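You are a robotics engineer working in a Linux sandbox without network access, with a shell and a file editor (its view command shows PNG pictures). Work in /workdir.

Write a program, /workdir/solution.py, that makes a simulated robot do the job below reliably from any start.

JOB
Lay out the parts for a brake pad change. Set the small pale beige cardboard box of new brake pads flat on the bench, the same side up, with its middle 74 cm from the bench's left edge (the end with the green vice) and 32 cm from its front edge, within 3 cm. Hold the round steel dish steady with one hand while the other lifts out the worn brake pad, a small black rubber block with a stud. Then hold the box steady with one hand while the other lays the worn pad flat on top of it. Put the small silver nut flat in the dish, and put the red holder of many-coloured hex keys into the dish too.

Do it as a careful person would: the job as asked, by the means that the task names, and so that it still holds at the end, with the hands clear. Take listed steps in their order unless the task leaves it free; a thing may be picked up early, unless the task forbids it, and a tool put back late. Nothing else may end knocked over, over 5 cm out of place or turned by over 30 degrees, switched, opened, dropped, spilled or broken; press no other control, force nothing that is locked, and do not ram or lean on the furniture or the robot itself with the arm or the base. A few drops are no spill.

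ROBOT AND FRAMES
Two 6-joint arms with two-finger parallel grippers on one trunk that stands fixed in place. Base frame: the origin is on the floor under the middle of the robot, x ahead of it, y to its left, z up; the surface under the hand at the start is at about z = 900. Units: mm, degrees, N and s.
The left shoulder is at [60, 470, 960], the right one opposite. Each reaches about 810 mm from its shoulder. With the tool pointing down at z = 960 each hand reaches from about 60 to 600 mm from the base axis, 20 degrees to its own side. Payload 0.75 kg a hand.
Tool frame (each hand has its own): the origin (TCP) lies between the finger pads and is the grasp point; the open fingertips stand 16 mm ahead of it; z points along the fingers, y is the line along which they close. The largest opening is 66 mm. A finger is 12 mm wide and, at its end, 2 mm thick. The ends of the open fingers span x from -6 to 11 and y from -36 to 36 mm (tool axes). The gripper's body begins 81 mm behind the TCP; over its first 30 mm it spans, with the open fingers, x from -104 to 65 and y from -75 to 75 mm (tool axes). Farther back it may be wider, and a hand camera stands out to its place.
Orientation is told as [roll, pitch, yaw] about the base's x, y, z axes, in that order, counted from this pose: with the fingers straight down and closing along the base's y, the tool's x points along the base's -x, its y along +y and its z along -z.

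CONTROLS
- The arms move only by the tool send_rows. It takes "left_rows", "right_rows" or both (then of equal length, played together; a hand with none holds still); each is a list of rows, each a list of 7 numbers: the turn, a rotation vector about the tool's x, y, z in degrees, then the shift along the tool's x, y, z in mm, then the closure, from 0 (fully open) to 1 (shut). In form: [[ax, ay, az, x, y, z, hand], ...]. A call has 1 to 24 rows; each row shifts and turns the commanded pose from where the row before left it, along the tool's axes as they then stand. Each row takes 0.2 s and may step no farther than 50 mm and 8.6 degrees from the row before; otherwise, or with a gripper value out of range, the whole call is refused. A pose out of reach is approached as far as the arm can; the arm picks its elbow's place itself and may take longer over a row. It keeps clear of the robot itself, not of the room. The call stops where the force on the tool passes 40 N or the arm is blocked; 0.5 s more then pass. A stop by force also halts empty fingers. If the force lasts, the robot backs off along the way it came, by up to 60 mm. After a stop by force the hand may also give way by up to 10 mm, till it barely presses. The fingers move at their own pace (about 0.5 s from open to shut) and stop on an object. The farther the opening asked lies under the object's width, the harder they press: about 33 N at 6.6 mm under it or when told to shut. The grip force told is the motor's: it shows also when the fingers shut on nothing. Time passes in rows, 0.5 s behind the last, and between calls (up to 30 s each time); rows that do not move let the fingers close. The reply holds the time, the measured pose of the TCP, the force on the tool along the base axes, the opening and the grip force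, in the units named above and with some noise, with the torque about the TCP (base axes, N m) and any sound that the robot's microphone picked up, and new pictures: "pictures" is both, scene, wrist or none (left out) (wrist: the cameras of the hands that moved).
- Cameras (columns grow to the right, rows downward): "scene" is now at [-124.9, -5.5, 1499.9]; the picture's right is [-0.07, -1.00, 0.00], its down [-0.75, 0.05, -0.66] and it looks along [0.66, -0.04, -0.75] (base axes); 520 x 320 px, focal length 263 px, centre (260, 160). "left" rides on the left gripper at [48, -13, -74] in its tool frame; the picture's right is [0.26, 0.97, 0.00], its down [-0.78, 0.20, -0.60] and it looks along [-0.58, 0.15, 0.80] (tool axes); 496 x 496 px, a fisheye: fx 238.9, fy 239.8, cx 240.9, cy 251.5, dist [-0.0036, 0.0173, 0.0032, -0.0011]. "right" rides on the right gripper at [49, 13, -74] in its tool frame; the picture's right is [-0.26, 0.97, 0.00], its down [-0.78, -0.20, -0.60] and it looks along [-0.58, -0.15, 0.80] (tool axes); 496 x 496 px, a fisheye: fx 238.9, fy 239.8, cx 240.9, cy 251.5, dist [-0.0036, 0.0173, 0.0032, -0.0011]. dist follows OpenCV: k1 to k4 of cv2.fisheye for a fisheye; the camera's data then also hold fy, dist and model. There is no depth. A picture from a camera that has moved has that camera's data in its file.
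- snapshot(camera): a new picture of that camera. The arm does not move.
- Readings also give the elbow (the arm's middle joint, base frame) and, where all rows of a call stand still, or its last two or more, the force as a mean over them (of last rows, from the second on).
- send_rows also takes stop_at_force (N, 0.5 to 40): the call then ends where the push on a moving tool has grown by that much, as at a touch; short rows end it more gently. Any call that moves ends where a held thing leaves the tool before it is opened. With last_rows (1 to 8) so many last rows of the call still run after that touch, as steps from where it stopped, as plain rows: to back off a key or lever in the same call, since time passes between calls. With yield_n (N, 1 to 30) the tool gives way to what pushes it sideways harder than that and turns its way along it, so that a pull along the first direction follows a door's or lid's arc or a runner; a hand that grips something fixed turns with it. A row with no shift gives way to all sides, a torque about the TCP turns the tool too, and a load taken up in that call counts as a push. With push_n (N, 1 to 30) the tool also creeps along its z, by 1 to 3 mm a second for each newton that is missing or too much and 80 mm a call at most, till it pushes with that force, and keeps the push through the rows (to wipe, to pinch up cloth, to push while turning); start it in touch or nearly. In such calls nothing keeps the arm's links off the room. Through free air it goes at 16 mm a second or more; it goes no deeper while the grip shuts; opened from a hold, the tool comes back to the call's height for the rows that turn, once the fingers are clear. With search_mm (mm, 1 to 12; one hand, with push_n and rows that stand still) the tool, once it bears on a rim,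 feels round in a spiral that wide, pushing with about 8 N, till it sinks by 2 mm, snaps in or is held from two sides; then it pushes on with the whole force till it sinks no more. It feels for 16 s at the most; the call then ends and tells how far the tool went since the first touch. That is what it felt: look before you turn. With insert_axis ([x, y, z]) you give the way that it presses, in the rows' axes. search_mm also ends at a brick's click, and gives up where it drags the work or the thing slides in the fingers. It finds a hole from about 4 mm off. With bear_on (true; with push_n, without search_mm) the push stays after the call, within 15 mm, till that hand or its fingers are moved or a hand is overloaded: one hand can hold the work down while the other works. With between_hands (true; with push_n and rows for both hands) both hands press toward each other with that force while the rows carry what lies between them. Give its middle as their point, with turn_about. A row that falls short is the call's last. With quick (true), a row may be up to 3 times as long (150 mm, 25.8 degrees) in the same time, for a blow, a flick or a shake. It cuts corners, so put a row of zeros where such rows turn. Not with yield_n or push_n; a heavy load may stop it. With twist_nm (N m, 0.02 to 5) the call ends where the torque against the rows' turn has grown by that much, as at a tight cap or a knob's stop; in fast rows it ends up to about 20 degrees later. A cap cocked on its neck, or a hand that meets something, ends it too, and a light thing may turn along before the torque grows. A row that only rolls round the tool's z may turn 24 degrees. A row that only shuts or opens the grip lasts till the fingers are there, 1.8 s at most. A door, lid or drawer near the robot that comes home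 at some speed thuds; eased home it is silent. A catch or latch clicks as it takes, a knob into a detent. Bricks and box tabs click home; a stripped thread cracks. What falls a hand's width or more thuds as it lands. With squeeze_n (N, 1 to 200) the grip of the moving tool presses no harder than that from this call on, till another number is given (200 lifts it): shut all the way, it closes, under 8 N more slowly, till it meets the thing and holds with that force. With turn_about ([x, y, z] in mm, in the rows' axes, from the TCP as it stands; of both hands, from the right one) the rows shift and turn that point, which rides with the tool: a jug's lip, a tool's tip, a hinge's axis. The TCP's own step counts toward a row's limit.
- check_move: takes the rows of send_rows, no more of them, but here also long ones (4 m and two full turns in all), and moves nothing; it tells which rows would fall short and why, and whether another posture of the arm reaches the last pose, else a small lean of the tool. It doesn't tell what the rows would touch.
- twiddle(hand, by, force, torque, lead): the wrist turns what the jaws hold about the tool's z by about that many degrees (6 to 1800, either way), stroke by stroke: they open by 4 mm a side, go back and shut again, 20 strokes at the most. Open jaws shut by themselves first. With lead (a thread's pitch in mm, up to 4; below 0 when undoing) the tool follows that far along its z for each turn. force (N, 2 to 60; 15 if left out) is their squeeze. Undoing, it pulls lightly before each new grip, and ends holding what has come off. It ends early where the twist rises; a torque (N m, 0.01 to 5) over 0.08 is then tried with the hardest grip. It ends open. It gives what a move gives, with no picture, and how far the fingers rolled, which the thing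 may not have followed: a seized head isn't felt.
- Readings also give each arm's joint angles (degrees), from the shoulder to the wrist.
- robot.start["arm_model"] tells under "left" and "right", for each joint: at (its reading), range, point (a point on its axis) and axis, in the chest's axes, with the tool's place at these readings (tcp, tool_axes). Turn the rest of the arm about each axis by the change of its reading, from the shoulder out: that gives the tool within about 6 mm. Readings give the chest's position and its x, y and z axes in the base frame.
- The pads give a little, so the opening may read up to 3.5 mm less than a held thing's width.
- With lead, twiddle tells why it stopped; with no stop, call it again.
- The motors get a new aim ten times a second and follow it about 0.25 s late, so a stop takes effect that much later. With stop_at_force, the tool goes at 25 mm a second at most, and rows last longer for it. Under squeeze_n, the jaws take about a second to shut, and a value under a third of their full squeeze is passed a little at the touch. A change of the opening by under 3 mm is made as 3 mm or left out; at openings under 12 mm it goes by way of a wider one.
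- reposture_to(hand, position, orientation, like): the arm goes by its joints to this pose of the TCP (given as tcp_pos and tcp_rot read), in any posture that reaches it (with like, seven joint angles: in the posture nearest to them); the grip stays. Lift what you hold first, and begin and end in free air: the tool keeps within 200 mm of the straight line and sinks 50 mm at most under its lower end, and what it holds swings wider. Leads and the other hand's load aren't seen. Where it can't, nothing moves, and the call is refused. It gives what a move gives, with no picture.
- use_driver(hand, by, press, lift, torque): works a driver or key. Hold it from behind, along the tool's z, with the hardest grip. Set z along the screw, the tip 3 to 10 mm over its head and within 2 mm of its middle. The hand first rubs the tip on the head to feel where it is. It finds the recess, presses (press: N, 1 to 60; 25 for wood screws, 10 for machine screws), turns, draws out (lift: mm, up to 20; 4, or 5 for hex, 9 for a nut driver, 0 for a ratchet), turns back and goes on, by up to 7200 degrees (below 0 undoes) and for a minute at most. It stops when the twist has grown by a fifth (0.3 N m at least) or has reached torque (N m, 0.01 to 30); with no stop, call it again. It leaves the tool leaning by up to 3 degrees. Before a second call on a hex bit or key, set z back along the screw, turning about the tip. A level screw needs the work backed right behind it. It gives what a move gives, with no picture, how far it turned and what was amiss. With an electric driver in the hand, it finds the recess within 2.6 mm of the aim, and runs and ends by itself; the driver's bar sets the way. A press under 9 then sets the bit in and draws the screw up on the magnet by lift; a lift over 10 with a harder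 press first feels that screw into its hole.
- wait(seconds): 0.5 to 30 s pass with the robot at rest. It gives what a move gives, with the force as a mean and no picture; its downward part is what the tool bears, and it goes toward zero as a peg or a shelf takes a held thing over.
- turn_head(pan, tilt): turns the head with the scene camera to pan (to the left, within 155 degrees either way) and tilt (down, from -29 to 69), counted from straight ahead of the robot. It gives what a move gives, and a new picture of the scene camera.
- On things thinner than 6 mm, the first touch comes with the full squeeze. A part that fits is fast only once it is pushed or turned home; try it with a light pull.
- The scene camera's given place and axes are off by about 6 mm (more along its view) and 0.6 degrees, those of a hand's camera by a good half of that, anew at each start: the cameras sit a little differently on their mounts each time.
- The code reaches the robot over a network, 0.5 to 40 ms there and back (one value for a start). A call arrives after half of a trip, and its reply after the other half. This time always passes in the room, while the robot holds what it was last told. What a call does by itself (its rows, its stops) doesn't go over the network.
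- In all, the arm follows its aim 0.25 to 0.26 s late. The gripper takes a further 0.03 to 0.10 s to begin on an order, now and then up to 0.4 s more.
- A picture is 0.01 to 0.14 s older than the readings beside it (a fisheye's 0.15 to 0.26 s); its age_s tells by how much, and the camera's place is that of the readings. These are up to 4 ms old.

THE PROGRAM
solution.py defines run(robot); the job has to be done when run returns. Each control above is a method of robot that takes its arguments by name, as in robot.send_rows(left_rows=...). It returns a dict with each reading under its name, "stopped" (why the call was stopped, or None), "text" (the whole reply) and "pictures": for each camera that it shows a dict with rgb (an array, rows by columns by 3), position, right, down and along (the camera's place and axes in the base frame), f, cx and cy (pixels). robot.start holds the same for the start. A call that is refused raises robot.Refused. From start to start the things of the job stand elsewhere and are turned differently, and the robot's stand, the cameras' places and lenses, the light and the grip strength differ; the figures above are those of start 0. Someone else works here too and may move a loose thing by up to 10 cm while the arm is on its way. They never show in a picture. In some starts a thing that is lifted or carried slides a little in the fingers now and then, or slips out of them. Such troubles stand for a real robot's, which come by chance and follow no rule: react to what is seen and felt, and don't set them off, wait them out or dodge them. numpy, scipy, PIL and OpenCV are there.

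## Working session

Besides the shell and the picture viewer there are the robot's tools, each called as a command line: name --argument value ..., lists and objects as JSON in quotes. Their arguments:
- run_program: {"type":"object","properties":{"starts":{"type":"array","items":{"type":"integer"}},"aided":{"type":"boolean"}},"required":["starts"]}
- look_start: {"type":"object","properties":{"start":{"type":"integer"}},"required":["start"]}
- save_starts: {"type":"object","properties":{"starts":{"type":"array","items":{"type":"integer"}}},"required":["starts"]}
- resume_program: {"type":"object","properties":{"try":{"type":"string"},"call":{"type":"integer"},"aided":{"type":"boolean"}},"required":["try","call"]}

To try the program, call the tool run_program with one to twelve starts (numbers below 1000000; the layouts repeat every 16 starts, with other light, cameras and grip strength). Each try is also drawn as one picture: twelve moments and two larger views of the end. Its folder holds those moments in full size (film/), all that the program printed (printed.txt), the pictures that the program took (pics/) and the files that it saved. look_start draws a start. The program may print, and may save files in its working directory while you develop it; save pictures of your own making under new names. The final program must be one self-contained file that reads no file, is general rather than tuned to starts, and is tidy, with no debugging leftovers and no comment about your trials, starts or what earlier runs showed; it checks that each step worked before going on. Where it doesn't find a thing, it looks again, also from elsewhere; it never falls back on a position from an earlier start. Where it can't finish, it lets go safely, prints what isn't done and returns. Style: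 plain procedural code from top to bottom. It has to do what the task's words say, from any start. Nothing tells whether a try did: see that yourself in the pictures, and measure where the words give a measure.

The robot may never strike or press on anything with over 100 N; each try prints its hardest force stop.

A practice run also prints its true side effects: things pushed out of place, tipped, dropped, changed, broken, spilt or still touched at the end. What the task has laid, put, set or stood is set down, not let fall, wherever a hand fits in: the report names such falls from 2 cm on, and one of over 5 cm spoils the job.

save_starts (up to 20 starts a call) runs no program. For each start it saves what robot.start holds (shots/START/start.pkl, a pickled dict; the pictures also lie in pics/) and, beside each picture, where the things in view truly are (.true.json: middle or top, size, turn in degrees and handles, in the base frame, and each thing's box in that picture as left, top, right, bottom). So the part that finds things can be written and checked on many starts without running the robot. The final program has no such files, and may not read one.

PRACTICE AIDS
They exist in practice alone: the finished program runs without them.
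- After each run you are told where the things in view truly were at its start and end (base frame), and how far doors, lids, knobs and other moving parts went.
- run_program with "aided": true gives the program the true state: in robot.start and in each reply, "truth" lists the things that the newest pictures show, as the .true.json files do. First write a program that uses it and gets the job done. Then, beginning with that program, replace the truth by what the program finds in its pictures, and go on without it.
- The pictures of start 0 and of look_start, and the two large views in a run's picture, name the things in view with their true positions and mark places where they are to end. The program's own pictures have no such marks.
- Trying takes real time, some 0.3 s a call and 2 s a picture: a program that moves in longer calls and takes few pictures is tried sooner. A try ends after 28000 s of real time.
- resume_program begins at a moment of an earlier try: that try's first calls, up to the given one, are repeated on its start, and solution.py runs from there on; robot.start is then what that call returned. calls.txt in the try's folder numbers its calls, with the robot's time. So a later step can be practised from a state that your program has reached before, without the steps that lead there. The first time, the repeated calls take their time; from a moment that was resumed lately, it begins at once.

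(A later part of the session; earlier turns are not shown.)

View /tmp/m.png

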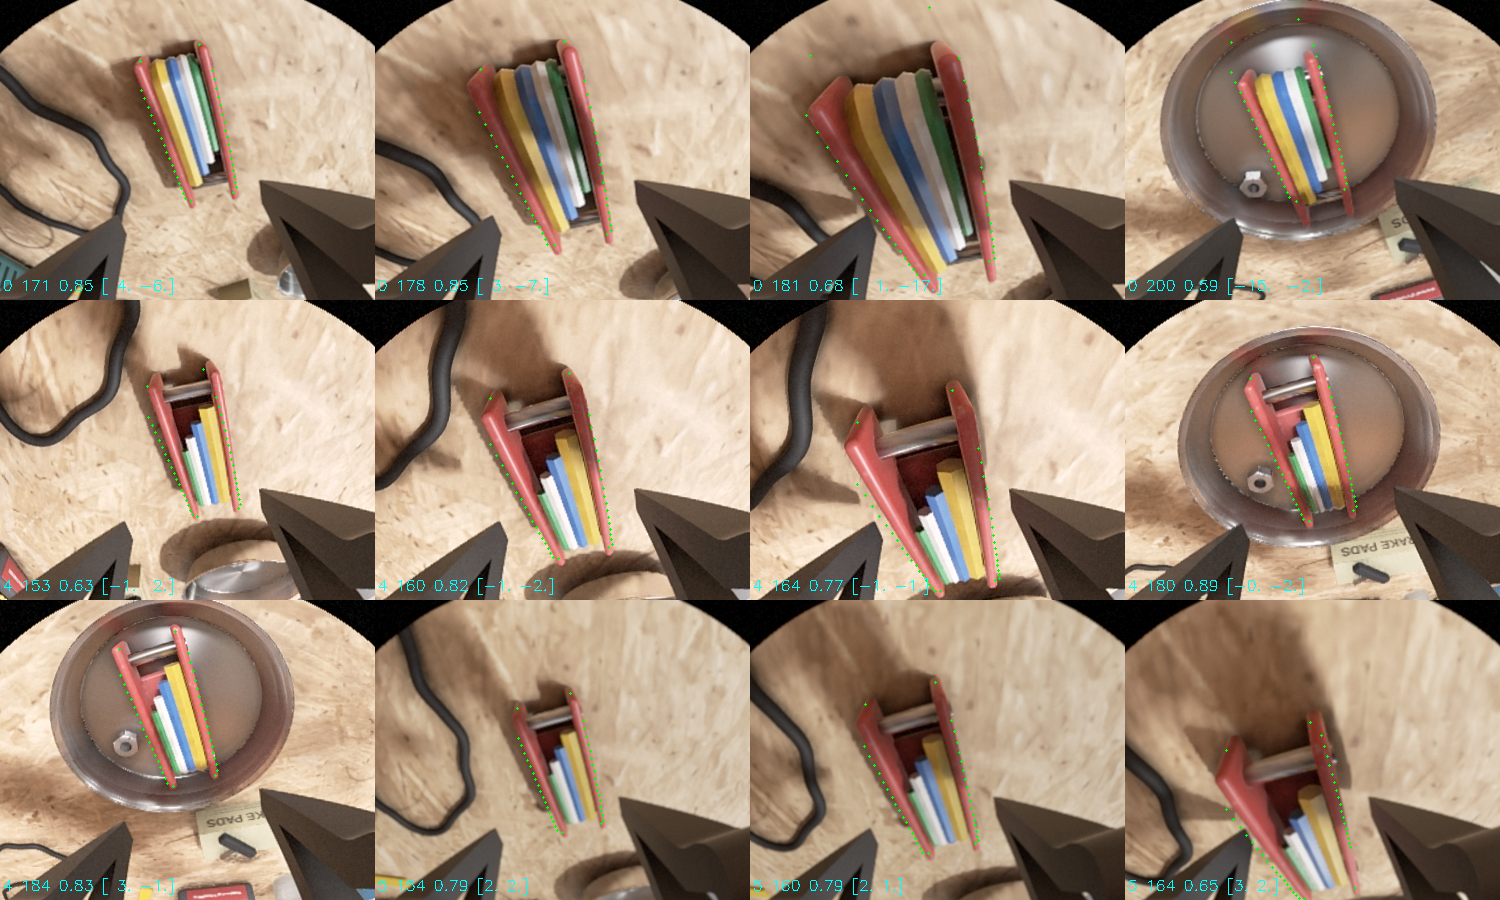

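```bash
cd /workdir/dev; wc -l parts/*.py; cat build.sh; cat parts/10_head.py parts/20_geom.py
```

```text
   79 parts/10_head.py
   81 parts/20_geom.py
   99 parts/30_motion.py
  235 parts/40_vision.py
  257 parts/50_find.py
  191 parts/60_plan.py
  296 parts/70_steps.py
 1238 total
cd /workdir/dev; if [ "$1" = final ]; then cat parts/*.py > ../solution.py; else cat parts/*.py logwrap.py > ../solution.py; fi; python3 -m py_compile ../solution.py && wc -l ../solution.py
"""Lay out the parts for a brake pad change.

The bench's grain is mapped first. Every picture of a hand camera is matched
against that map, which tells where the hand truly is, and shapes of known size
are fitted to the pictures to tell where the parts are.

Units are mm and degrees, poses are 4 x 4 matrices in the base frame, and `w`
holds all that is known about the robot and the bench.
"""
import functools
import itertools
import math
from types import SimpleNamespace

import cv2
import numpy as np
from scipy.ndimage import map_coordinates
from scipy.optimize import least_squares, minimize
from scipy.spatial import ConvexHull, cKDTree
from scipy.spatial.transform import Rotation

GOAL_FROM_LEFT, GOAL_FROM_FRONT = 740.0, 305.0
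BENCH_Z = 900.0
MAP_CORNER, MAP_SHAPE, MAP_STEP = np.array([150.0, -690.0]), (420, 1120), 1.5

WORK_DEPTH = 690.0

# Length, width and height of the things.
SIZE = {"box": (110.0, 50.0, 32.0), "dish": (149.0, 149.0, 42.0), "pad": (55.0, 12.0, 10.0),
        "nut": (17.0, 17.0, 8.0), "hole": (8.4, 8.4, 8.0), "keys": (105.0, 36.0, 28.0)}
ROUND = ("dish", "nut", "hole")
DISH_FLOOR, DISH_FLOOR_RADIUS = 14.0, 60.0
# The levels above the bench on which each may lie, and how well its silhouette has to stand out.
LEVELS = {"box": [0], "dish": [0], "pad": [14, 0, 32], "nut": [0, 14], "keys": [0, 14]}
BASE_AT = {14: "dish", 32: "box"}
EDGE_TINTS = (0.2, 0.06, 0.1)
LEAST_LIKENESS = {"box": 0.55, "dish": 0.45, "pad": 0.7, "nut": 0.5, "keys": 0.42}
SURE_LIKENESS = {"box": 0.7, "dish": 0.55, "pad": 0.75, "nut": 0.55, "keys": 0.62}

# How each is taken: the fingertips' height above its underside, the opening, the squeeze (N),
# the tilts of the hand and the distances from its middle that will do.
GRIP = {"box": (11.0, 66.0, 20, range(15, 50, 5), (0, 10, 20)),
        "pad": (0.5, 30.0, 200, range(20, 46, 3), (17,)),
        "nut": (0.3, 36.0, 200, range(0, 45, 10), (0,)),
        "keys": (9.0, 58.0, 200, range(0, 40, 5), (0, 8))}

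RELEASE_GAP, CARRY_HEIGHT, TRAVEL_Z = 16.0, 18.0, 1005.0

# Fingertip places, azimuths and tilts from which the hands survey the bench and search it.
SURVEY = {"left": [((400, 620, 1110), 0, 0), ((410, 380, 1100), 0, 0), ((380, 180, 1100), -20, 0),
                   ((400, 100, 1100), -45, 25)],
          "right": [((410, -380, 1100), 0, 0), ((380, -180, 1100), 20, 0), ((400, -100, 1100), 45, 25)]}
SEARCH_POSTS = [(x, y, 35, tilt) for x, y, tilt in ((330, 40, 15), (330, 190, 0), (330, 340, 0), (450, 60, 30),
                                                    (470, 190, 15), (470, 340, 0))]

# The arms and their grippers.
SHOULDER = {"left": np.array([60.0, 470.0, 960.0]), "right": np.array([60.0, -470.0, 960.0])}
SIDE = {"left": 1, "right": -1}
UPPER_ARM, FOREARM, WRIST_TO_TCP = 305.8, 300.0, 199.7
FULL_OPENING = 66.0
TIP = np.array([3.4, 0.0, 16.0])
# Corners of one finger, counted from its gripping face, and the edges of its tip when fully open.
FINGER = np.array([(x, y, z) for xs, ys, z in (((-1, 8), (0, 4.6), 16), ((-28, 32), (0, 30), -45))
                   for x in xs for y in ys])
FINGERTIP_EDGES = np.array([[(7.9, 37.6, 16), (12.7, 46.1, -6)], [(-1.1, 33, 16), (7.9, 33, 16)],
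                            [(-9.1, 35.1, -6), (-1.1, 33, 16)]])
# The x, y and z ranges of the gripper's carriage, rail, body, two cameras and wrist.
GRIPPER_BLOCKS = [((-22, 22), (-45, 45), (-72, -50)), ((-25, 25), (-76, 76), (-97, -72)),
                  ((-60, 25), (-24, 24), (-135, -97)), ((40, 65), (-23, 23), (-95, -70)),
                  ((-112, -60), (-22, 22), (-135, -98)), ((-33, 33), (-33, 33), (-230, -135))]
LONGEST_STRETCH = 596.0
# How far each joint trails its command when driven up and when driven down.
LAG_UP = np.array([0.15, 1.4, 0.25, 0.15, 0.3, 0.2])
LAG_DOWN = np.array([-0.15, -0.7, -0.7, -0.15, -0.3, -0.2])
LEAST_MOVE = np.array([0.08, 0.2, 0.15, 0.3, 0.2, 0.3])


class Trouble(Exception):
    """A step did not work out; the text says why."""


# ---------------------------------------------------------------- poses

def pose(axes, place):
    T = np.eye(4)
    T[:3, :3], T[:3, 3] = axes, place
    return T


def turn(order, *angles):
    return Rotation.from_euler(order, angles[0] if len(angles) == 1 else angles, degrees=True).as_matrix()


def apply(T, points):
    return np.asarray(points, float) @ T[:3, :3].T + T[:3, 3]


def shifted(T, by):
    return pose(T[:3, :3], T[:3, 3] + by)


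def raised(T, by):
    return shifted(T, [0, 0, by])


def wrap(angle, period=360.0):
    return (angle + period / 2) % period - period / 2


def heading(angle):
    return np.array([math.cos(math.radians(angle)), math.sin(math.radians(angle)), 0.0])


def bearing(start, end):
    return math.degrees(math.atan2(end[1] - start[1], end[0] - start[0]))


def apart(a, b):
    return math.hypot(a[0] - b[0], a[1] - b[1])


def angle_between(A, B):
    return math.degrees(Rotation.from_matrix(A[:3, :3].T @ B[:3, :3]).magnitude())


def between(A, B, step, turn_step):
    """Poses on the straight way from A (left out) to B."""
    spin = Rotation.from_matrix(A[:3, :3].T @ B[:3, :3]).as_rotvec()
    way = B[:3, 3] - A[:3, 3]
    n = max(1, math.ceil(np.linalg.norm(way) / step), math.ceil(angle_between(A, B) / turn_step))
    return [pose(A[:3, :3] @ Rotation.from_rotvec(spin * k / n).as_matrix(), A[:3, 3] + way * k / n)
            for k in range(1, n + 1)]


def hand_pose(tip, azimuth=0.0, tilt=0.0, roll=0.0):
    """The tool with its fingertips at `tip`, tilted from straight down toward `azimuth`."""
    axes = turn("ZY", azimuth, -tilt) @ np.diag([-1.0, 1.0, -1.0]) @ turn("z", roll)
    return pose(axes, np.asarray(tip, float) - axes @ TIP)


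def stretch(name, T):
    """Distance from the shoulder to the wrist."""
    return np.linalg.norm(T[:3, 3] - WRIST_TO_TCP * T[:3, 2] - SHOULDER[name])


def joints(name, T):
    """Base, shoulder, elbow and the three wrist angles that give the pose T."""
    x, y, z = T[:3, 3] - WRIST_TO_TCP * T[:3, 2] - SHOULDER[name]
    far = min(math.hypot(x, y, z), UPPER_ARM + FOREARM - 3)
    base, rise = math.degrees(math.atan2(y, x)), math.degrees(math.atan2(z, math.hypot(x, y)))
    upper = rise + math.degrees(math.acos((UPPER_ARM**2 + far**2 - FOREARM**2) / (2 * UPPER_ARM * far)))
    lower = rise - math.degrees(math.acos((FOREARM**2 + far**2 - UPPER_ARM**2) / (2 * FOREARM * far)))
    wrist = Rotation.from_matrix(turn("ZY", base, 90 - lower).T @ T[:3, :3]).as_euler("ZYZ", degrees=True)
    return np.array([base, upper, upper - lower, *wrist])


def from_joints(name, q):
    upper, lower = turn("ZY", q[0], 90 - q[1]), turn("ZY", q[0], 90 - q[1] + q[2])
    axes = lower @ turn("ZYZ", *q[3:])
    return pose(axes, SHOULDER[name] + UPPER_ARM * upper[:, 2] + FOREARM * lower[:, 2] + WRIST_TO_TCP * axes[:, 2])
```

```bash
cd /workdir/dev; cat parts/30_motion.py parts/40_vision.py
```

```text
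# ---------------------------------------------------------------- moving the arms

def new_hand(name, reply):
    hand = SimpleNamespace(name=name, closure=0.0, lag={1: LAG_UP.copy(), -1: LAG_DOWN.copy()},
                           off_axes=np.eye(3), off_place=np.zeros(3), grip=None, load=None)
    take_readings(hand, reply)
    hand.command = hand.reading
    return hand


def take_readings(hand, reply):
    axes = turn("xyz", *reply[hand.name + "_tcp_rot"]) @ np.diag([-1.0, 1.0, -1.0])
    hand.reading = pose(axes, reply[hand.name + "_tcp_pos"])
    hand.width = reply[hand.name + "_width"]


def take_all_readings(w, reply):
    for hand in w.hands.values():
        take_readings(hand, reply)


def true_pose(hand):
    return pose(hand.reading[:3, :3] @ hand.off_axes, hand.reading[:3, 3] + hand.off_place)


def as_read(hand, T):
    """What the readings will say when the tool truly is at T."""
    return pose(T[:3, :3] @ hand.off_axes.T, T[:3, 3] - hand.off_place)


def send(w, hand, rows, **options):
    """Play rows. True if the arm took them all as they were meant."""
    for first in range(0, len(rows), 24):
        reply = w.robot.send_rows(**{hand.name + "_rows": rows[first:first + 24]}, **options)
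        take_all_readings(w, reply)
        if reply["stopped"] or "as far as the arm can" in reply["text"]:
            hand.command = hand.reading
            return False
    return True


def drive(w, hand, path, step=25.0, touching=False):
    """Move through the poses of `path`, leading each joint by its lag.

    In free air the lags are learnt anew from where the arm came to rest.
    """
    q = turned_at = joints(hand.name, hand.reading)
    lag = wrap(joints(hand.name, hand.command) - q)
    sense = np.zeros(6)
    commands, last = [hand.command], hand.reading
    for goal in path:
        for last in between(last, as_read(hand, goal), step, max(1.5, step / 5)):
            ahead = joints(hand.name, last)
            moves = abs(wrap(ahead - turned_at)) > LEAST_MOVE
            sense = np.where(moves, np.sign(wrap(ahead - turned_at)), sense)
            turned_at = np.where(moves, ahead, turned_at)
            lag = np.where(sense > 0, hand.lag[1], np.where(sense < 0, hand.lag[-1], lag))
            if len(commands) == 1:
                commands += between(commands[-1], from_joints(hand.name, q + lag), 45, 8)
            commands += between(commands[-1], from_joints(hand.name, ahead + lag), 45, 8)
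    rows = []
    for A, B in zip(commands, commands[1:] + commands[-1:]):
        move = np.linalg.inv(A) @ B
        spin = Rotation.from_matrix(move[:3, :3]).as_rotvec(degrees=True)
        rows.append([float(v) for v in (*spin, *move[:3, 3], hand.closure)])
    hand.command = commands[-1]
    done = send(w, hand, rows + rows[-1:] * 2)
    if done and not touching:
        now = joints(hand.name, hand.reading)
        lag = np.clip(wrap(joints(hand.name, hand.command) - now), LAG_DOWN - 0.9, LAG_UP + 0.9)
        for way in (1, -1):
            learnt = np.where(abs(wrap(now - q)) > 0.15, 0.4 * hand.lag[way] + 0.6 * lag,
                              hand.lag[way] + way * np.clip(way * (lag - hand.lag[way]), 0, 0.4))
            hand.lag[way] = np.where(sense == way, learnt, hand.lag[way])
    return done


def miss(hand, T):
    """How far the fingertips are from their place in the pose T."""
    return apply(true_pose(hand), TIP) - apply(T, TIP)


def settle(w, hand, T):
    """Go to T and correct till the fingertips are there."""
    for attempt in range(6):
        off = miss(hand, T)
        near = np.linalg.norm(off[:2]) < 1.5 + 0.2 * attempt and abs(off[2]) < 2.5 + 0.2 * attempt
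        if near and angle_between(true_pose(hand), T) < 2:
            return
        drive(w, hand, [T], 8)


def set_opening(w, hand, width, squeeze=200):
    closure = float(np.clip(1 - width / FULL_OPENING, 0, 1))
    if closure != hand.closure or closure == 1:
        hand.closure = closure
        send(w, hand, [[0, 0, 0, 0, 0, 0, closure]] * 3, squeeze_n=squeeze)


# ---------------------------------------------------------------- cameras

def new_view(picture):
    u, _, vt = np.linalg.svd(np.column_stack([picture["right"], picture["down"], picture["along"]]))
    rgb = picture["rgb"].astype(np.float32)
    red, green, blue = cv2.split(blur(rgb, 1.0) + 4)
    return SimpleNamespace(
        rgb=rgb, pose=pose(u @ vt, picture["position"]), bend=picture.get("dist"),
        focal=np.array([picture["f"], picture.get("fy", picture["f"])]),
        centre=np.array([picture["cx"], picture["cy"]]),
        wood=(red > 70) & (red > 1.12 * blue) & (green > 0.55 * red) & (green > 1.02 * blue),
        clear=np.ones(rgb.shape[:2], np.float32))


def blur(image, sigma):
    return cv2.GaussianBlur(np.asarray(image, np.float32), (0, 0), sigma)


def bent(view, angle):
    """The fisheye's ratio of picture radius to ray angle."""
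    return 1 + angle**2 * np.polyval(view.bend[::-1], angle**2)


def project(view, points):
    local = (np.asarray(points, float) - view.pose[:3, 3]) @ view.pose[:3, :3]
    if view.bend is None:
        scale = 1 / np.maximum(local[..., 2], 1e-3)
    else:
        radius = np.hypot(local[..., 0], local[..., 1]) + 1e-9
        angle = np.minimum(np.arctan2(radius, local[..., 2]), 1.6)
        scale = angle * bent(view, angle) / radius
    return view.centre + view.focal * local[..., :2] * scale[..., None]


def on_bench(camera, rays):
    """Where the rays of a camera with this pose meet the bench top."""
    rays = rays @ camera[:3, :3].T
    return camera[:2, 3] + rays[:, :2] * (BENCH_Z - camera[2, 3]) / rays[:, 2:]


def sample(image, pixels, outside="constant"):
    return map_coordinates(image, [pixels[..., 1], pixels[..., 0]], order=1, mode=outside)


def nudged(camera, by):
    return pose(Rotation.from_rotvec(by[3:], degrees=True).as_matrix() @ camera[:3, :3], camera[:3, 3] + by[:3])


def polish(cost, start, steps):
    """The nearest minimum of `cost`."""
    simplex = np.vstack([start, start + np.diag(steps)])
    return minimize(cost, start, method="Nelder-Mead", options=dict(initial_simplex=simplex, xatol=0.05, fatol=1e9)).x


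def grid(*axes):
    return np.stack(np.meshgrid(*axes, indexing="ij"), axis=-1).reshape(-1, len(axes))


def camera_mount(hand, picture):
    """The camera's pose on the tool, from where the open fingertips show in its picture."""
    view = new_view(picture)
    view.pose = np.linalg.inv(hand.reading) @ view.pose
    points, ways = [], []
    for side in (1, -1):
        for start, end in FINGERTIP_EDGES * [1, side, 1]:
            points += [start + part * (end - start) for part in np.linspace(0.15, 0.85, 7)]
            ways += [side * (end - start) / np.linalg.norm(end - start)] * 7
    points, ways = np.array(points), np.array(ways)
    light = blur(np.minimum(view.rgb[..., 0], 170), 1.0)

    def contrast(shift, gap):
        at = project(view, points - shift[..., None, :])
        along = project(view, points + ways - shift[..., None, :]) - at
        out = gap * along[..., ::-1] * [1, -1] / np.linalg.norm(along, axis=-1, keepdims=True)
        return (sample(light, at + out) - sample(light, at - out)).mean(axis=-1)

    shifts = grid(*[np.arange(-10.5, 10.6, 1.5)] * 3)
    shift = polish(lambda shift: -contrast(shift, 1.5), shifts[np.argmax(contrast(shifts, 3.5))], [1, 1, 1])
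    return shifted(view.pose, shift)


def covered(view, clouds):
    """Mask of the pixels that these convex clouds of points take up."""
    mask = np.zeros(view.rgb.shape[:2], np.uint8)
    for cloud in clouds:
        corners = cloud[ConvexHull(cloud).simplices]
        points = np.concatenate([corners * part + np.roll(corners, 1, axis=1) * (1 - part) for part in (0, 0.3, 0.7)])
        points = points[(points - view.pose[:3, 3]) @ view.pose[:3, 2] > 0]
        if len(points):
            cv2.fillConvexPoly(mask, cv2.convexHull(np.int32(project(view, points))), 1)
    return cv2.dilate(mask, np.ones((5, 5), np.uint8)) > 0


def unhidden(w, hand, view):
    """Mask of the pixels that neither the lens's rim nor a gripper takes up."""
    clouds = []
    for each in w.hands.values():
        parts = [(FINGER + [0, each.width / 2, 0]) * [1, side, 1] for side in (1, -1)]
        if each is not hand:
            parts += [grid(*block) for block in GRIPPER_BLOCKS]
        clouds += [apply(true_pose(each), part) for part in parts]
    lens = cv2.circle(np.zeros(view.rgb.shape[:2], np.float32), tuple(view.centre.astype(int)), 253, 1, -1)
    return lens * ~covered(view, clouds)


# ---------------------------------------------------------------- the map of the bench

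@functools.lru_cache(16)
def map_points(z=BENCH_Z, thinning=1):
    xs, ys = (MAP_CORNER[k] + MAP_STEP * np.arange((thinning - 1) / 2, MAP_SHAPE[k], thinning) for k in (0, 1))
    return grid(xs, ys, [z]).reshape(len(xs), len(ys), 3)


def from_above(view, images, z=BENCH_Z):
    """The view's `images` laid on the level z, and how sharp each cell is (1 at 1 mm a pixel)."""
    points = map_points(z, 4)
    sharp = (view.pose[2, 3] - z) * view.focal[0] / ((points - view.pose[:3, 3])**2).sum(axis=-1)
    pixels, sharp = (cv2.resize(np.float32(each), MAP_SHAPE[::-1]) for each in (project(view, points), sharp))
    laid = [cv2.remap(np.asarray(image, np.float32), pixels, None, cv2.INTER_LINEAR) for image in (*images, view.clear)]
    return *laid[:-1], laid[-1] * sharp


def grain_of(view):
    """The wood's grain seen from above, free of shading, and how much each cell counts."""
    light = np.log(view.rgb.mean(axis=2) + 20)
    light = blur(light, max(0.3, 0.5 * MAP_STEP * view.focal[0] / (view.pose[2, 3] - BENCH_Z)))
    light, wood, sharp = from_above(view, [light, cv2.erode(view.wood.astype(np.uint8), np.ones((5, 5), np.uint8))])
    known = (wood > 0.99) & (sharp > (0.11 if view.bend is None else 0.25))
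    fine, broad = (blur(light * known, mm / MAP_STEP) / (blur(known, mm / MAP_STEP) + 1e-4) for mm in (2, 9))
    return np.clip((fine - broad) * known, -0.08, 0.08), known * sharp**3


def blend(layers):
    weight = sum(weight for _, weight in layers)
    return sum(image * weight for image, weight in layers) / (weight + 1e-9), weight


def match_grain(view, seen, other, reach):
    """Rays of `view` through patches of its grain `seen`, and where these lie in the grain `other`."""
    half, reach = round(24 / MAP_STEP), round(reach / MAP_STEP)
    cover = [cv2.blur((weight > 0).astype(np.float32), (2 * half + 1,) * 2) for _, weight in (seen, other)]
    padded = np.pad(other[0], reach)
    pairs = []
    for i, j in np.argwhere(((cover[0] > 0.85) & (cover[1] > 0.7))[half:-half:13, half:-half:13]) * 13 + half:
        patch = seen[0][i - half:i + half + 1, j - half:j + half + 1]
        around = padded[i - half:i + half + 1 + 2 * reach, j - half:j + half + 1 + 2 * reach]
        likeness = cv2.matchTemplate(around, patch, cv2.TM_CCOEFF_NORMED)
        _, best, _, (b, a) = cv2.minMaxLoc(likeness)
        if best > 0.45 and 0 < min(a, b) and max(a, b) < 2 * reach:
            rest = [(low - high) / (2 * (low + high - 2 * best) - 1e-9)
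                    for low, _, high in (likeness[a - 1:a + 2, b], likeness[a, b - 1:b + 2])]
            pairs.append([[i, j], [i + a - reach + rest[0], j + b - reach + rest[1]]])
    places = MAP_CORNER + MAP_STEP * np.reshape(pairs, (-1, 2, 2))
    return rays_to(view, places[:, 0]), places[:, 1]


def rays_to(view, places):
    local = (np.column_stack([places, np.full(len(places), BENCH_Z)]) - view.pose[:3, 3]) @ view.pose[:3, :3]
    return local / np.linalg.norm(local, axis=1, keepdims=True)


def locate(view, grain, reaches):
    """Correct the view's pose by the map. False, and no change, if the two do not match."""
    guess, by = view.pose, np.zeros(6)
    for reach in reaches:
        rays, places = match_grain(view, grain_of(view), grain, reach)

        def errors(by):
            return np.append(on_bench(nudged(guess, by), rays) - places, by / [15, 15, 15, 6, 6, 6])

        for scale in (10, 3, 1):
            by = least_squares(errors, by, loss="cauchy", f_scale=min(scale, reach / 4)).x
        view.pose = nudged(guess, by)
    agreeing = (np.linalg.norm(on_bench(view.pose, rays) - places, axis=1) < 2).sum()
    if agreeing < max(15, 0.4 * len(rays)):
        view.pose = guess
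    return view.pose is not guess


def adjust(views, told):
    """Bring the views into line with each other and, on the whole, with their `told` poses."""
    grains = [grain_of(view) for view in views]
    ties = []
    for a, b in itertools.combinations(range(len(views)), 2):
        rays, places = match_grain(views[a], grains[a], grains[b], 9)
        rays, places = (each[::len(rays) // 80 + 1] for each in (rays, places))
        sharp = min(1.0, 330 / max(views[k].pose[2, 3] - BENCH_Z for k in (a, b)))
        ties.append((a, rays, b, rays_to(views[b], places), sharp))
    doubts = [[6, 6, 6, 0.6, 0.6, 0.6] if view.bend is None else [8, 8, 8, 4, 4, 4] for view in views]

    def errors(by):
        cameras = [nudged(view.pose, each) for view, each in zip(views, by.reshape(-1, 6))]
        size = np.mean([camera[2, 3] - BENCH_Z for camera in cameras]) / np.mean([T[2, 3] - BENCH_Z for T in told])
        gaps = np.concatenate([(on_bench(cameras[a], rays) - on_bench(cameras[b], others)).ravel() * sharp / size
                               for a, rays, b, others, sharp in ties])
        strays = [np.append(C[:3, 3] - T[:3, 3], Rotation.from_matrix(C[:3, :3] @ T[:3, :3].T).as_rotvec(degrees=True))
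                  for C, T in zip(cameras, told)]
        return np.append(np.sign(gaps) * np.sqrt(np.log1p(gaps**2)), np.divide(strays, doubts))

    by = least_squares(errors, np.zeros(6 * len(views)), max_nfev=15).x
    for view, each in zip(views, by.reshape(-1, 6)):
        view.pose = nudged(view.pose, each)


def map_bench(head_views, hand_views):
    """Give the views their true poses, and hand back those for which that worked."""
    told = {id(view): view.pose for view in head_views + hand_views}
    first = grain_of(head_views[0])
    head_views = head_views[:1] + [view for view in head_views[1:] if locate(view, first, (24, 9))]
    rough = blend([grain_of(view) for view in head_views])
    hand_views = [view for view in hand_views if locate(view, rough, (54, 15, 9))]
    adjust(head_views + hand_views, [told[id(view)] for view in head_views + hand_views])
    return head_views, hand_views


def find_edge(views, angles):
    """The bench's edge whose outward normal is one of `angles`: that angle, and its offset along the normal."""
    wood, weight = blend([(wood, sharp * (sharp > 0.25))
                          for wood, sharp in (from_above(view, [view.wood]) for view in views)])
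    points, wood = map_points()[weight > 0], wood[weight > 0]
    found = []
    for angle in angles:
        far = points @ heading(angle)
        cell = ((far - far.min()) / 2).astype(int)
        count = np.bincount(cell)
        share = np.bincount(cell, wood) / (count + 1e-9)
        drop = (share[:-4] - share[4:]) * np.minimum(count[:-4], count[4:])
        step = np.convolve(drop, [1, 2, 3, 2, 1], "same") / 9
        found.append((step.max(), angle, far.min() + 2 * np.argmax(step) + 5))
    strength, angle, offset = max(found)
    if strength < 30:
        raise Trouble("the bench's edges do not show")
    return angle, offset
```

```bash
cd /workdir/dev; cat parts/50_find.py
```

```text
# ---------------------------------------------------------------- finding the things

def new_thing(kind, x, y, z, yaw):
    """A thing of this kind, with the middle of its underside at x, y, z."""
    return SimpleNamespace(kind=kind, pose=pose(turn("z", yaw), [x, y, z]), place=np.array([x, y, z]), yaw=yaw)


def tints(view):
    """Log brightness, and how much greener and bluer each pixel is than wood that is as bright."""
    red, green, blue = cv2.split(np.log(blur(view.rgb, 0.8) + 6).astype(float))
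    bench = view.wood & (view.clear > 0)
    levels = red[bench][::9]
    found = [red]
    for tint in (green - red, blue - red):
        usual = np.ones(len(levels), bool)
        for _ in range(4):
            curve = np.polyfit(levels[usual], tint[bench][::9][usual], 2)
            off = abs(tint[bench][::9] - np.polyval(curve, levels))
            usual = off < 3 * np.median(off)
        found.append(tint - np.polyval(curve, np.clip(red, *np.percentile(levels, [1, 99.9]))))
    return found


def cue(view, kind):
    """A picture in which this kind of thing is brighter, by 1 or more, than what lies around it."""
    light, green, blue = view.tints
    if kind == "box":
        return np.clip(np.minimum(green, 0.45 - np.maximum(green, 0.6 * abs(blue))) / 0.05, -0.5, 4)
    if kind == "keys":
        return np.clip((-green - 0.15) / 0.2, 0, 4)
    if kind == "pad":
        return (blur(light, 25) - light) / 0.3
    return blue / 0.1


def solid(thing):
    """The corners of the thing, with a small margin."""
    corners = footprint(thing.kind)[::4 if thing.kind == "dish" else 1] * 1.05
    return apply(thing.pose, np.concatenate([corners, corners + [0, 0, SIZE[thing.kind][2]]]))


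def sights(w, views, kind, z):
    """The views, made ready for finding this kind of thing on the level z."""
    base = BASE_AT.get(round(z - BENCH_Z))
    others = [solid(thing) for thing in w.things.values() if thing.kind not in (kind, base)]
    return [SimpleNamespace(**{**vars(view), "cue": cue(view, kind), "clear": view.clear * ~covered(view, others),
                               "on_steel": base == "dish" and kind != "keys"}) for view in views]


def footprint(kind):
    length, width, _ = SIZE[kind]
    if kind in ROUND:
        return np.array([heading(angle) for angle in range(0, 360, 6 if kind == "dish" else 20)]) * length / 2
    return np.array([[1, 1, 0], [-1, 1, 0], [-1, -1, 0], [1, -1, 0]]) * [length, width, 0] / 2


def outlines(kind, spots, eye):
    """Points around the silhouette that the thing shows to `eye`, for each x, y, z, yaw of `spots`.

    The dish's wall mirrors the bench, so only its rim counts.
    """
    corners, (length, _, height) = footprint(kind), SIZE[kind]
    axes = turn("z", spots[:, 3:]).reshape(-1, 3, 3)
    start = np.einsum("hij,nj->hni", axes, corners * [0.82 if kind == "keys" else 1, 1, 1]) + spots[:, None, :3]
    side = np.roll(start, -1, axis=1) - start
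    sides_show = kind not in ("dish", "hole")
    rise = np.where((np.cross(side, eye - start)[..., 2] < 0) & sides_show, 0.0, height)[..., None] * [0, 0, 1]
    pieces = [(start + rise, side, np.linalg.norm(side[0], axis=1))]
    if kind == "keys":
        pieces = [(pieces[0][0][:, ::2], side[:, ::2], pieces[0][2][::2]), cheek_ends(spots, axes, eye)]
    elif sides_show:
        before = np.roll(rise, 1, axis=1)
        pieces.append((start + before, rise - before, np.full(len(corners), height / (2 if kind == "nut" else 1))))
    points, ways = [], []
    for first, way, spans in pieces:
        counts = np.maximum(1, np.round(2 * spans / math.sqrt(length))).astype(int)
        which = np.repeat(np.arange(len(counts)), counts)
        parts = np.concatenate([np.arange(count) + 0.5 for count in counts])
        ways.append(way[:, which] / counts[which, None])
        points.append(first[:, which] + ways[-1] * parts[:, None])
    return np.concatenate(points, axis=1), np.concatenate(ways, axis=1)


def cheek_ends(spots, axes, eye):
    """The key holder is open between its two cheeks: pieces of outline across their round ends."""
    length, width, height = SIZE["keys"]
    ends, sides = grid([1, -1], [1, -1]).T[..., None]
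    along, across, up = axes[:, None, :, 0], axes[:, None, :, 1], np.array([0, 0, 1])
    hubs = spots[:, None, :3] + ends * along * (length - height) / 2 + sides * across * (width / 2 - 2.2) + up * height / 2
    ahead, above = ((eye - hubs) * along).sum(axis=-1, keepdims=True), (eye - hubs)[..., 2:]
    grazed = np.arctan2(above, ahead) - ends * np.arccos(np.minimum(1, height / 2 / np.hypot(ahead, above)))
    way = ends * across * 20
    return hubs + height / 2 * (np.cos(grazed) * along + np.sin(grazed) * up) - way / 2, way, np.ones(4)


def contrast(kind, view, inside, outside):
    """How much the cue steps up from the pixels `outside` to those `inside`. On smooth steel any sharp step counts."""
    def step(image):
        return sample(image, inside) - sample(image, outside)

    if kind == "hole":
        return np.tanh(-step(view.tints[0]) / 0.15)
    if view.on_steel:
        steps = [step(tint) / usual for tint, usual in zip(view.tints, EDGE_TINTS)]
        return np.tanh(0.2 * step(view.cue) + np.linalg.norm(steps, axis=0) - 0.3)
    return np.tanh(step(view.cue))


def likeness(kind, spots, views, gap):
    """How well the silhouette stands out, from -1 to 1, at each of `spots`; `gap` mm to each side are compared."""
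    total, weight, whole = 0.0, 0.0, 0.0
    for view in views:
        points, ways = outlines(kind, spots, view.pose[:3, 3])
        at = project(view, points)
        along = project(view, points + ways) - at
        span = np.linalg.norm(along, axis=-1) + 1e-9
        pixel = view.focal[0] / np.linalg.norm(points - view.pose[:3, 3], axis=-1)
        out = along[..., ::-1] * [-1, 1] * (np.maximum(gap * pixel, 1.3) / span)[..., None]
        seen = span * pixel**2 * sample(view.clear, at + out) * sample(view.clear, at - out)
        total += (seen * contrast(kind, view, at - out, at + out)).sum(axis=1)
        weight += seen.sum(axis=1)
        whole = np.maximum(whole, (span * pixel**2).sum(axis=1))
    score = total / np.maximum(weight, 0.6 * whole)
    return (score + likeness("hole", spots, views, gap)) / 2 if kind == "nut" else score


def likely_spots(kind, views, z, allowed):
    """Rough places and turns at which the cues, seen from above, have the thing's outline."""
    length, _, height = SIZE[kind]
    level, soft = (z + height, 1.0) if kind in ROUND else (z + 0.7 * height, 0.1 * height)
    half = round(0.6 * length / MAP_STEP) + 2
    window = tuple(slice(max(0, cells.min() - half), cells.max() + half) for cells in np.nonzero(allowed))
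    layers = []
    for view in views:
        image, sharp = (each[window] for each in from_above(view, [view.cue], level))
        if kind == "keys":
            image = cv2.morphologyEx(image, cv2.MORPH_CLOSE, cv2.getStructuringElement(cv2.MORPH_ELLIPSE, (29, 29)))
        slope = np.array(np.gradient(blur(image, soft))) * 2.5 * soft
        slope *= cv2.erode(np.uint8(sharp > 0.2), np.ones((5, 5))) / np.sqrt(1 + (slope**2).sum(axis=0))
        layers.append((slope, sharp**3))
    slope, _ = blend(layers)
    inflow = -np.float32(np.gradient(slope[0], axis=0) + np.gradient(slope[1], axis=1))
    best, best_yaw = np.zeros_like(inflow), np.zeros_like(inflow)
    for yaw in [0] if kind in ROUND else range(0, 180, 10):
        corners = (footprint(kind) @ turn("z", yaw).T)[:, 1::-1] / MAP_STEP + half
        inside = cv2.fillConvexPoly(np.zeros((2 * half + 1,) * 2, np.float32), np.int32(corners.round()), 1)
        fits = cv2.filter2D(inflow, -1, inside) * allowed[window]
        best_yaw[fits > best] = yaw
        best = np.maximum(best, fits)
    peaks = (best > 0) & (best == cv2.dilate(best, np.ones((15, 15))))
    spots = np.column_stack([map_points(z)[window][peaks], best_yaw[peaks]])[np.argsort(-best[peaks])]
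    if kind == "nut":
        return sorted(spots[:25], key=lambda spot: -stands_alone(spot, views))[:10]
    return spots[:5]


def likely_spots_in(dish, kind, views):
    """The same on the dish's floor, by trying every place and turn."""
    length = SIZE[kind][0]
    steps = np.arange(-DISH_FLOOR_RADIUS, DISH_FLOOR_RADIUS, 2.0 if kind == "nut" else 3.0)
    spots = grid(steps, steps, [DISH_FLOOR], [0] if kind == "nut" else np.arange(0, 180, 10))
    ends = length / 2 * np.column_stack([np.cos(np.radians(spots[:, 3])), np.sin(np.radians(spots[:, 3]))])
    if kind == "nut":
        farthest = np.linalg.norm(spots[:, :2], axis=1) + length / 2
    else:
        farthest = np.maximum(*(np.linalg.norm(spots[:, :2] + way * ends, axis=1) for way in (1, -1)))
    spots = spots[farthest < DISH_FLOOR_RADIUS + 3] + np.append(dish.place, 0)
    return spots[np.argsort(-likeness(kind, spots, views, 2.0))[:4]]


def fit(kind, spot, views):
    """The spot near `spot`, on its level, at which the silhouette stands out best."""
    step = 1.5 if kind in ROUND else SIZE[kind][2] / 6
    around = np.arange(-3, 4) * step
    spots = spot + grid(around, around, [0], [0] if kind in ROUND else [-10, -5, 0, 5, 10])
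    spot = spots[np.argmax(likeness(kind, spots, views, max(step, 2)))]
    for gap in (2.5, 0.8) if step > 2 else (0.8,):
        flat = polish(lambda at: -likeness(kind, np.insert(at, 2, spot[2])[None], views, gap)[0],
                      spot[[0, 1, 3]], [gap + 1, gap + 1, 5])
        spot = np.insert(flat, 2, spot[2])
    return spot * [1, 1, 1, kind not in ROUND]


def stands_alone(spot, views):
    """From 0 to 1: how far a nut at this spot has wood around it, and is not part of something long."""
    ring = np.array([heading(angle) for angle in range(0, 360, 15)])
    top = spot[:3] + [0, 0, SIZE["nut"][2]]
    marks, weights = [], []
    for view in views:
        _, green, blue = view.tints
        face, beside = project(view, top + 6.3 * ring), project(view, top + 17.0 * ring - [0, 0, 4])
        bare = np.mean((abs(sample(green, beside)) < 0.12) & (abs(sample(blue, beside)) < 0.22))
        grey = sample(blue, beside) / max(sample(blue, face).mean(), 0.05)
        through = max(np.minimum(grey, np.roll(grey, steps)).max() for steps in (10, 11, 12))
        marks.append(np.clip([(bare / 0.7)**2, (0.75 - through) / 0.35], 0, 1).prod())
        seen = sample(view.clear, beside).mean() * sample(view.clear, face).mean()
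        weights.append(seen / np.linalg.norm(top - view.pose[:3, 3])**4 + 1e-20)
    return np.average(marks, weights=weights)


def rated(kind, spot, views):
    """The best spot near `spot`, with its score in front."""
    spot = fit(kind, spot, views)
    score = likeness(kind, spot[None], views, 1.5)[0]
    if views[0].on_steel:
        score *= abs(score)
    elif kind == "nut":
        score *= stands_alone(spot, views)
    return score, *spot


def ground(w, points):
    """The level on which a small thing at these places would lie."""
    dish, box = w.things.get("dish"), w.things.get("box")
    level = np.full(points.shape[:-1], BENCH_Z)
    if dish:
        level += DISH_FLOOR * (np.linalg.norm(points[..., :2] - dish.place[:2], axis=-1) < SIZE["dish"][0] / 2 - 8)
    if box:
        level += SIZE["box"][2] * (distance_to(box, points * [1, 1, 0] + [0, 0, box.place[2] + 1]) < 0)
    return level


def find(w, kind, views, near=None, within=160.0):
    """The thing of this kind, if the views show it; with `near`, only close to that place."""
    def allowed(points):
        fits = (points @ w.inward > w.front + 8) & (points[..., 0] < WORK_DEPTH) & (abs(points[..., 1]) < 560)
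        if kind not in BASE_AT.values():
            fits &= ground(w, points) == points[..., 2]
        return fits if near is None else fits & (np.linalg.norm(points[..., :2] - near[:2], axis=-1) < within)

    found = []
    for rise in LEVELS[kind] if kind in w.lifted else LEVELS[kind][:1]:
        cells = allowed(map_points(BENCH_Z + rise))
        if cells.any():
            ready = sights(w, views, kind, BENCH_Z + rise)
            if ready[0].on_steel:
                spots = likely_spots_in(w.things["dish"], kind, ready)
            else:
                spots = likely_spots(kind, ready, BENCH_Z + rise, cells)
            found += [rated(kind, spot, ready) for spot in spots]
    w.found = sorted(found, reverse=True)
    score, *spot = max((each for each in found if allowed(np.array(each[1:4]))), default=(0,))
    return new_thing(kind, *spot) if score > LEAST_LIKENESS[kind] else None


def recognise(w, thing, view):
    """The thing as the view shows it, if it is within a few millimetres of where it is thought to be."""
    ready = sights(w, [view], thing.kind, thing.place[2])
    score, *spot = rated(thing.kind, np.append(thing.place, thing.yaw), ready)
    return new_thing(thing.kind, *spot) if score > SURE_LIKENESS[thing.kind] else None


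def without_things(view, things):
    """Keep the things out of what counts as the bench's grain in this view."""
    view.wood &= ~covered(view, [solid(thing) for thing in things])
```

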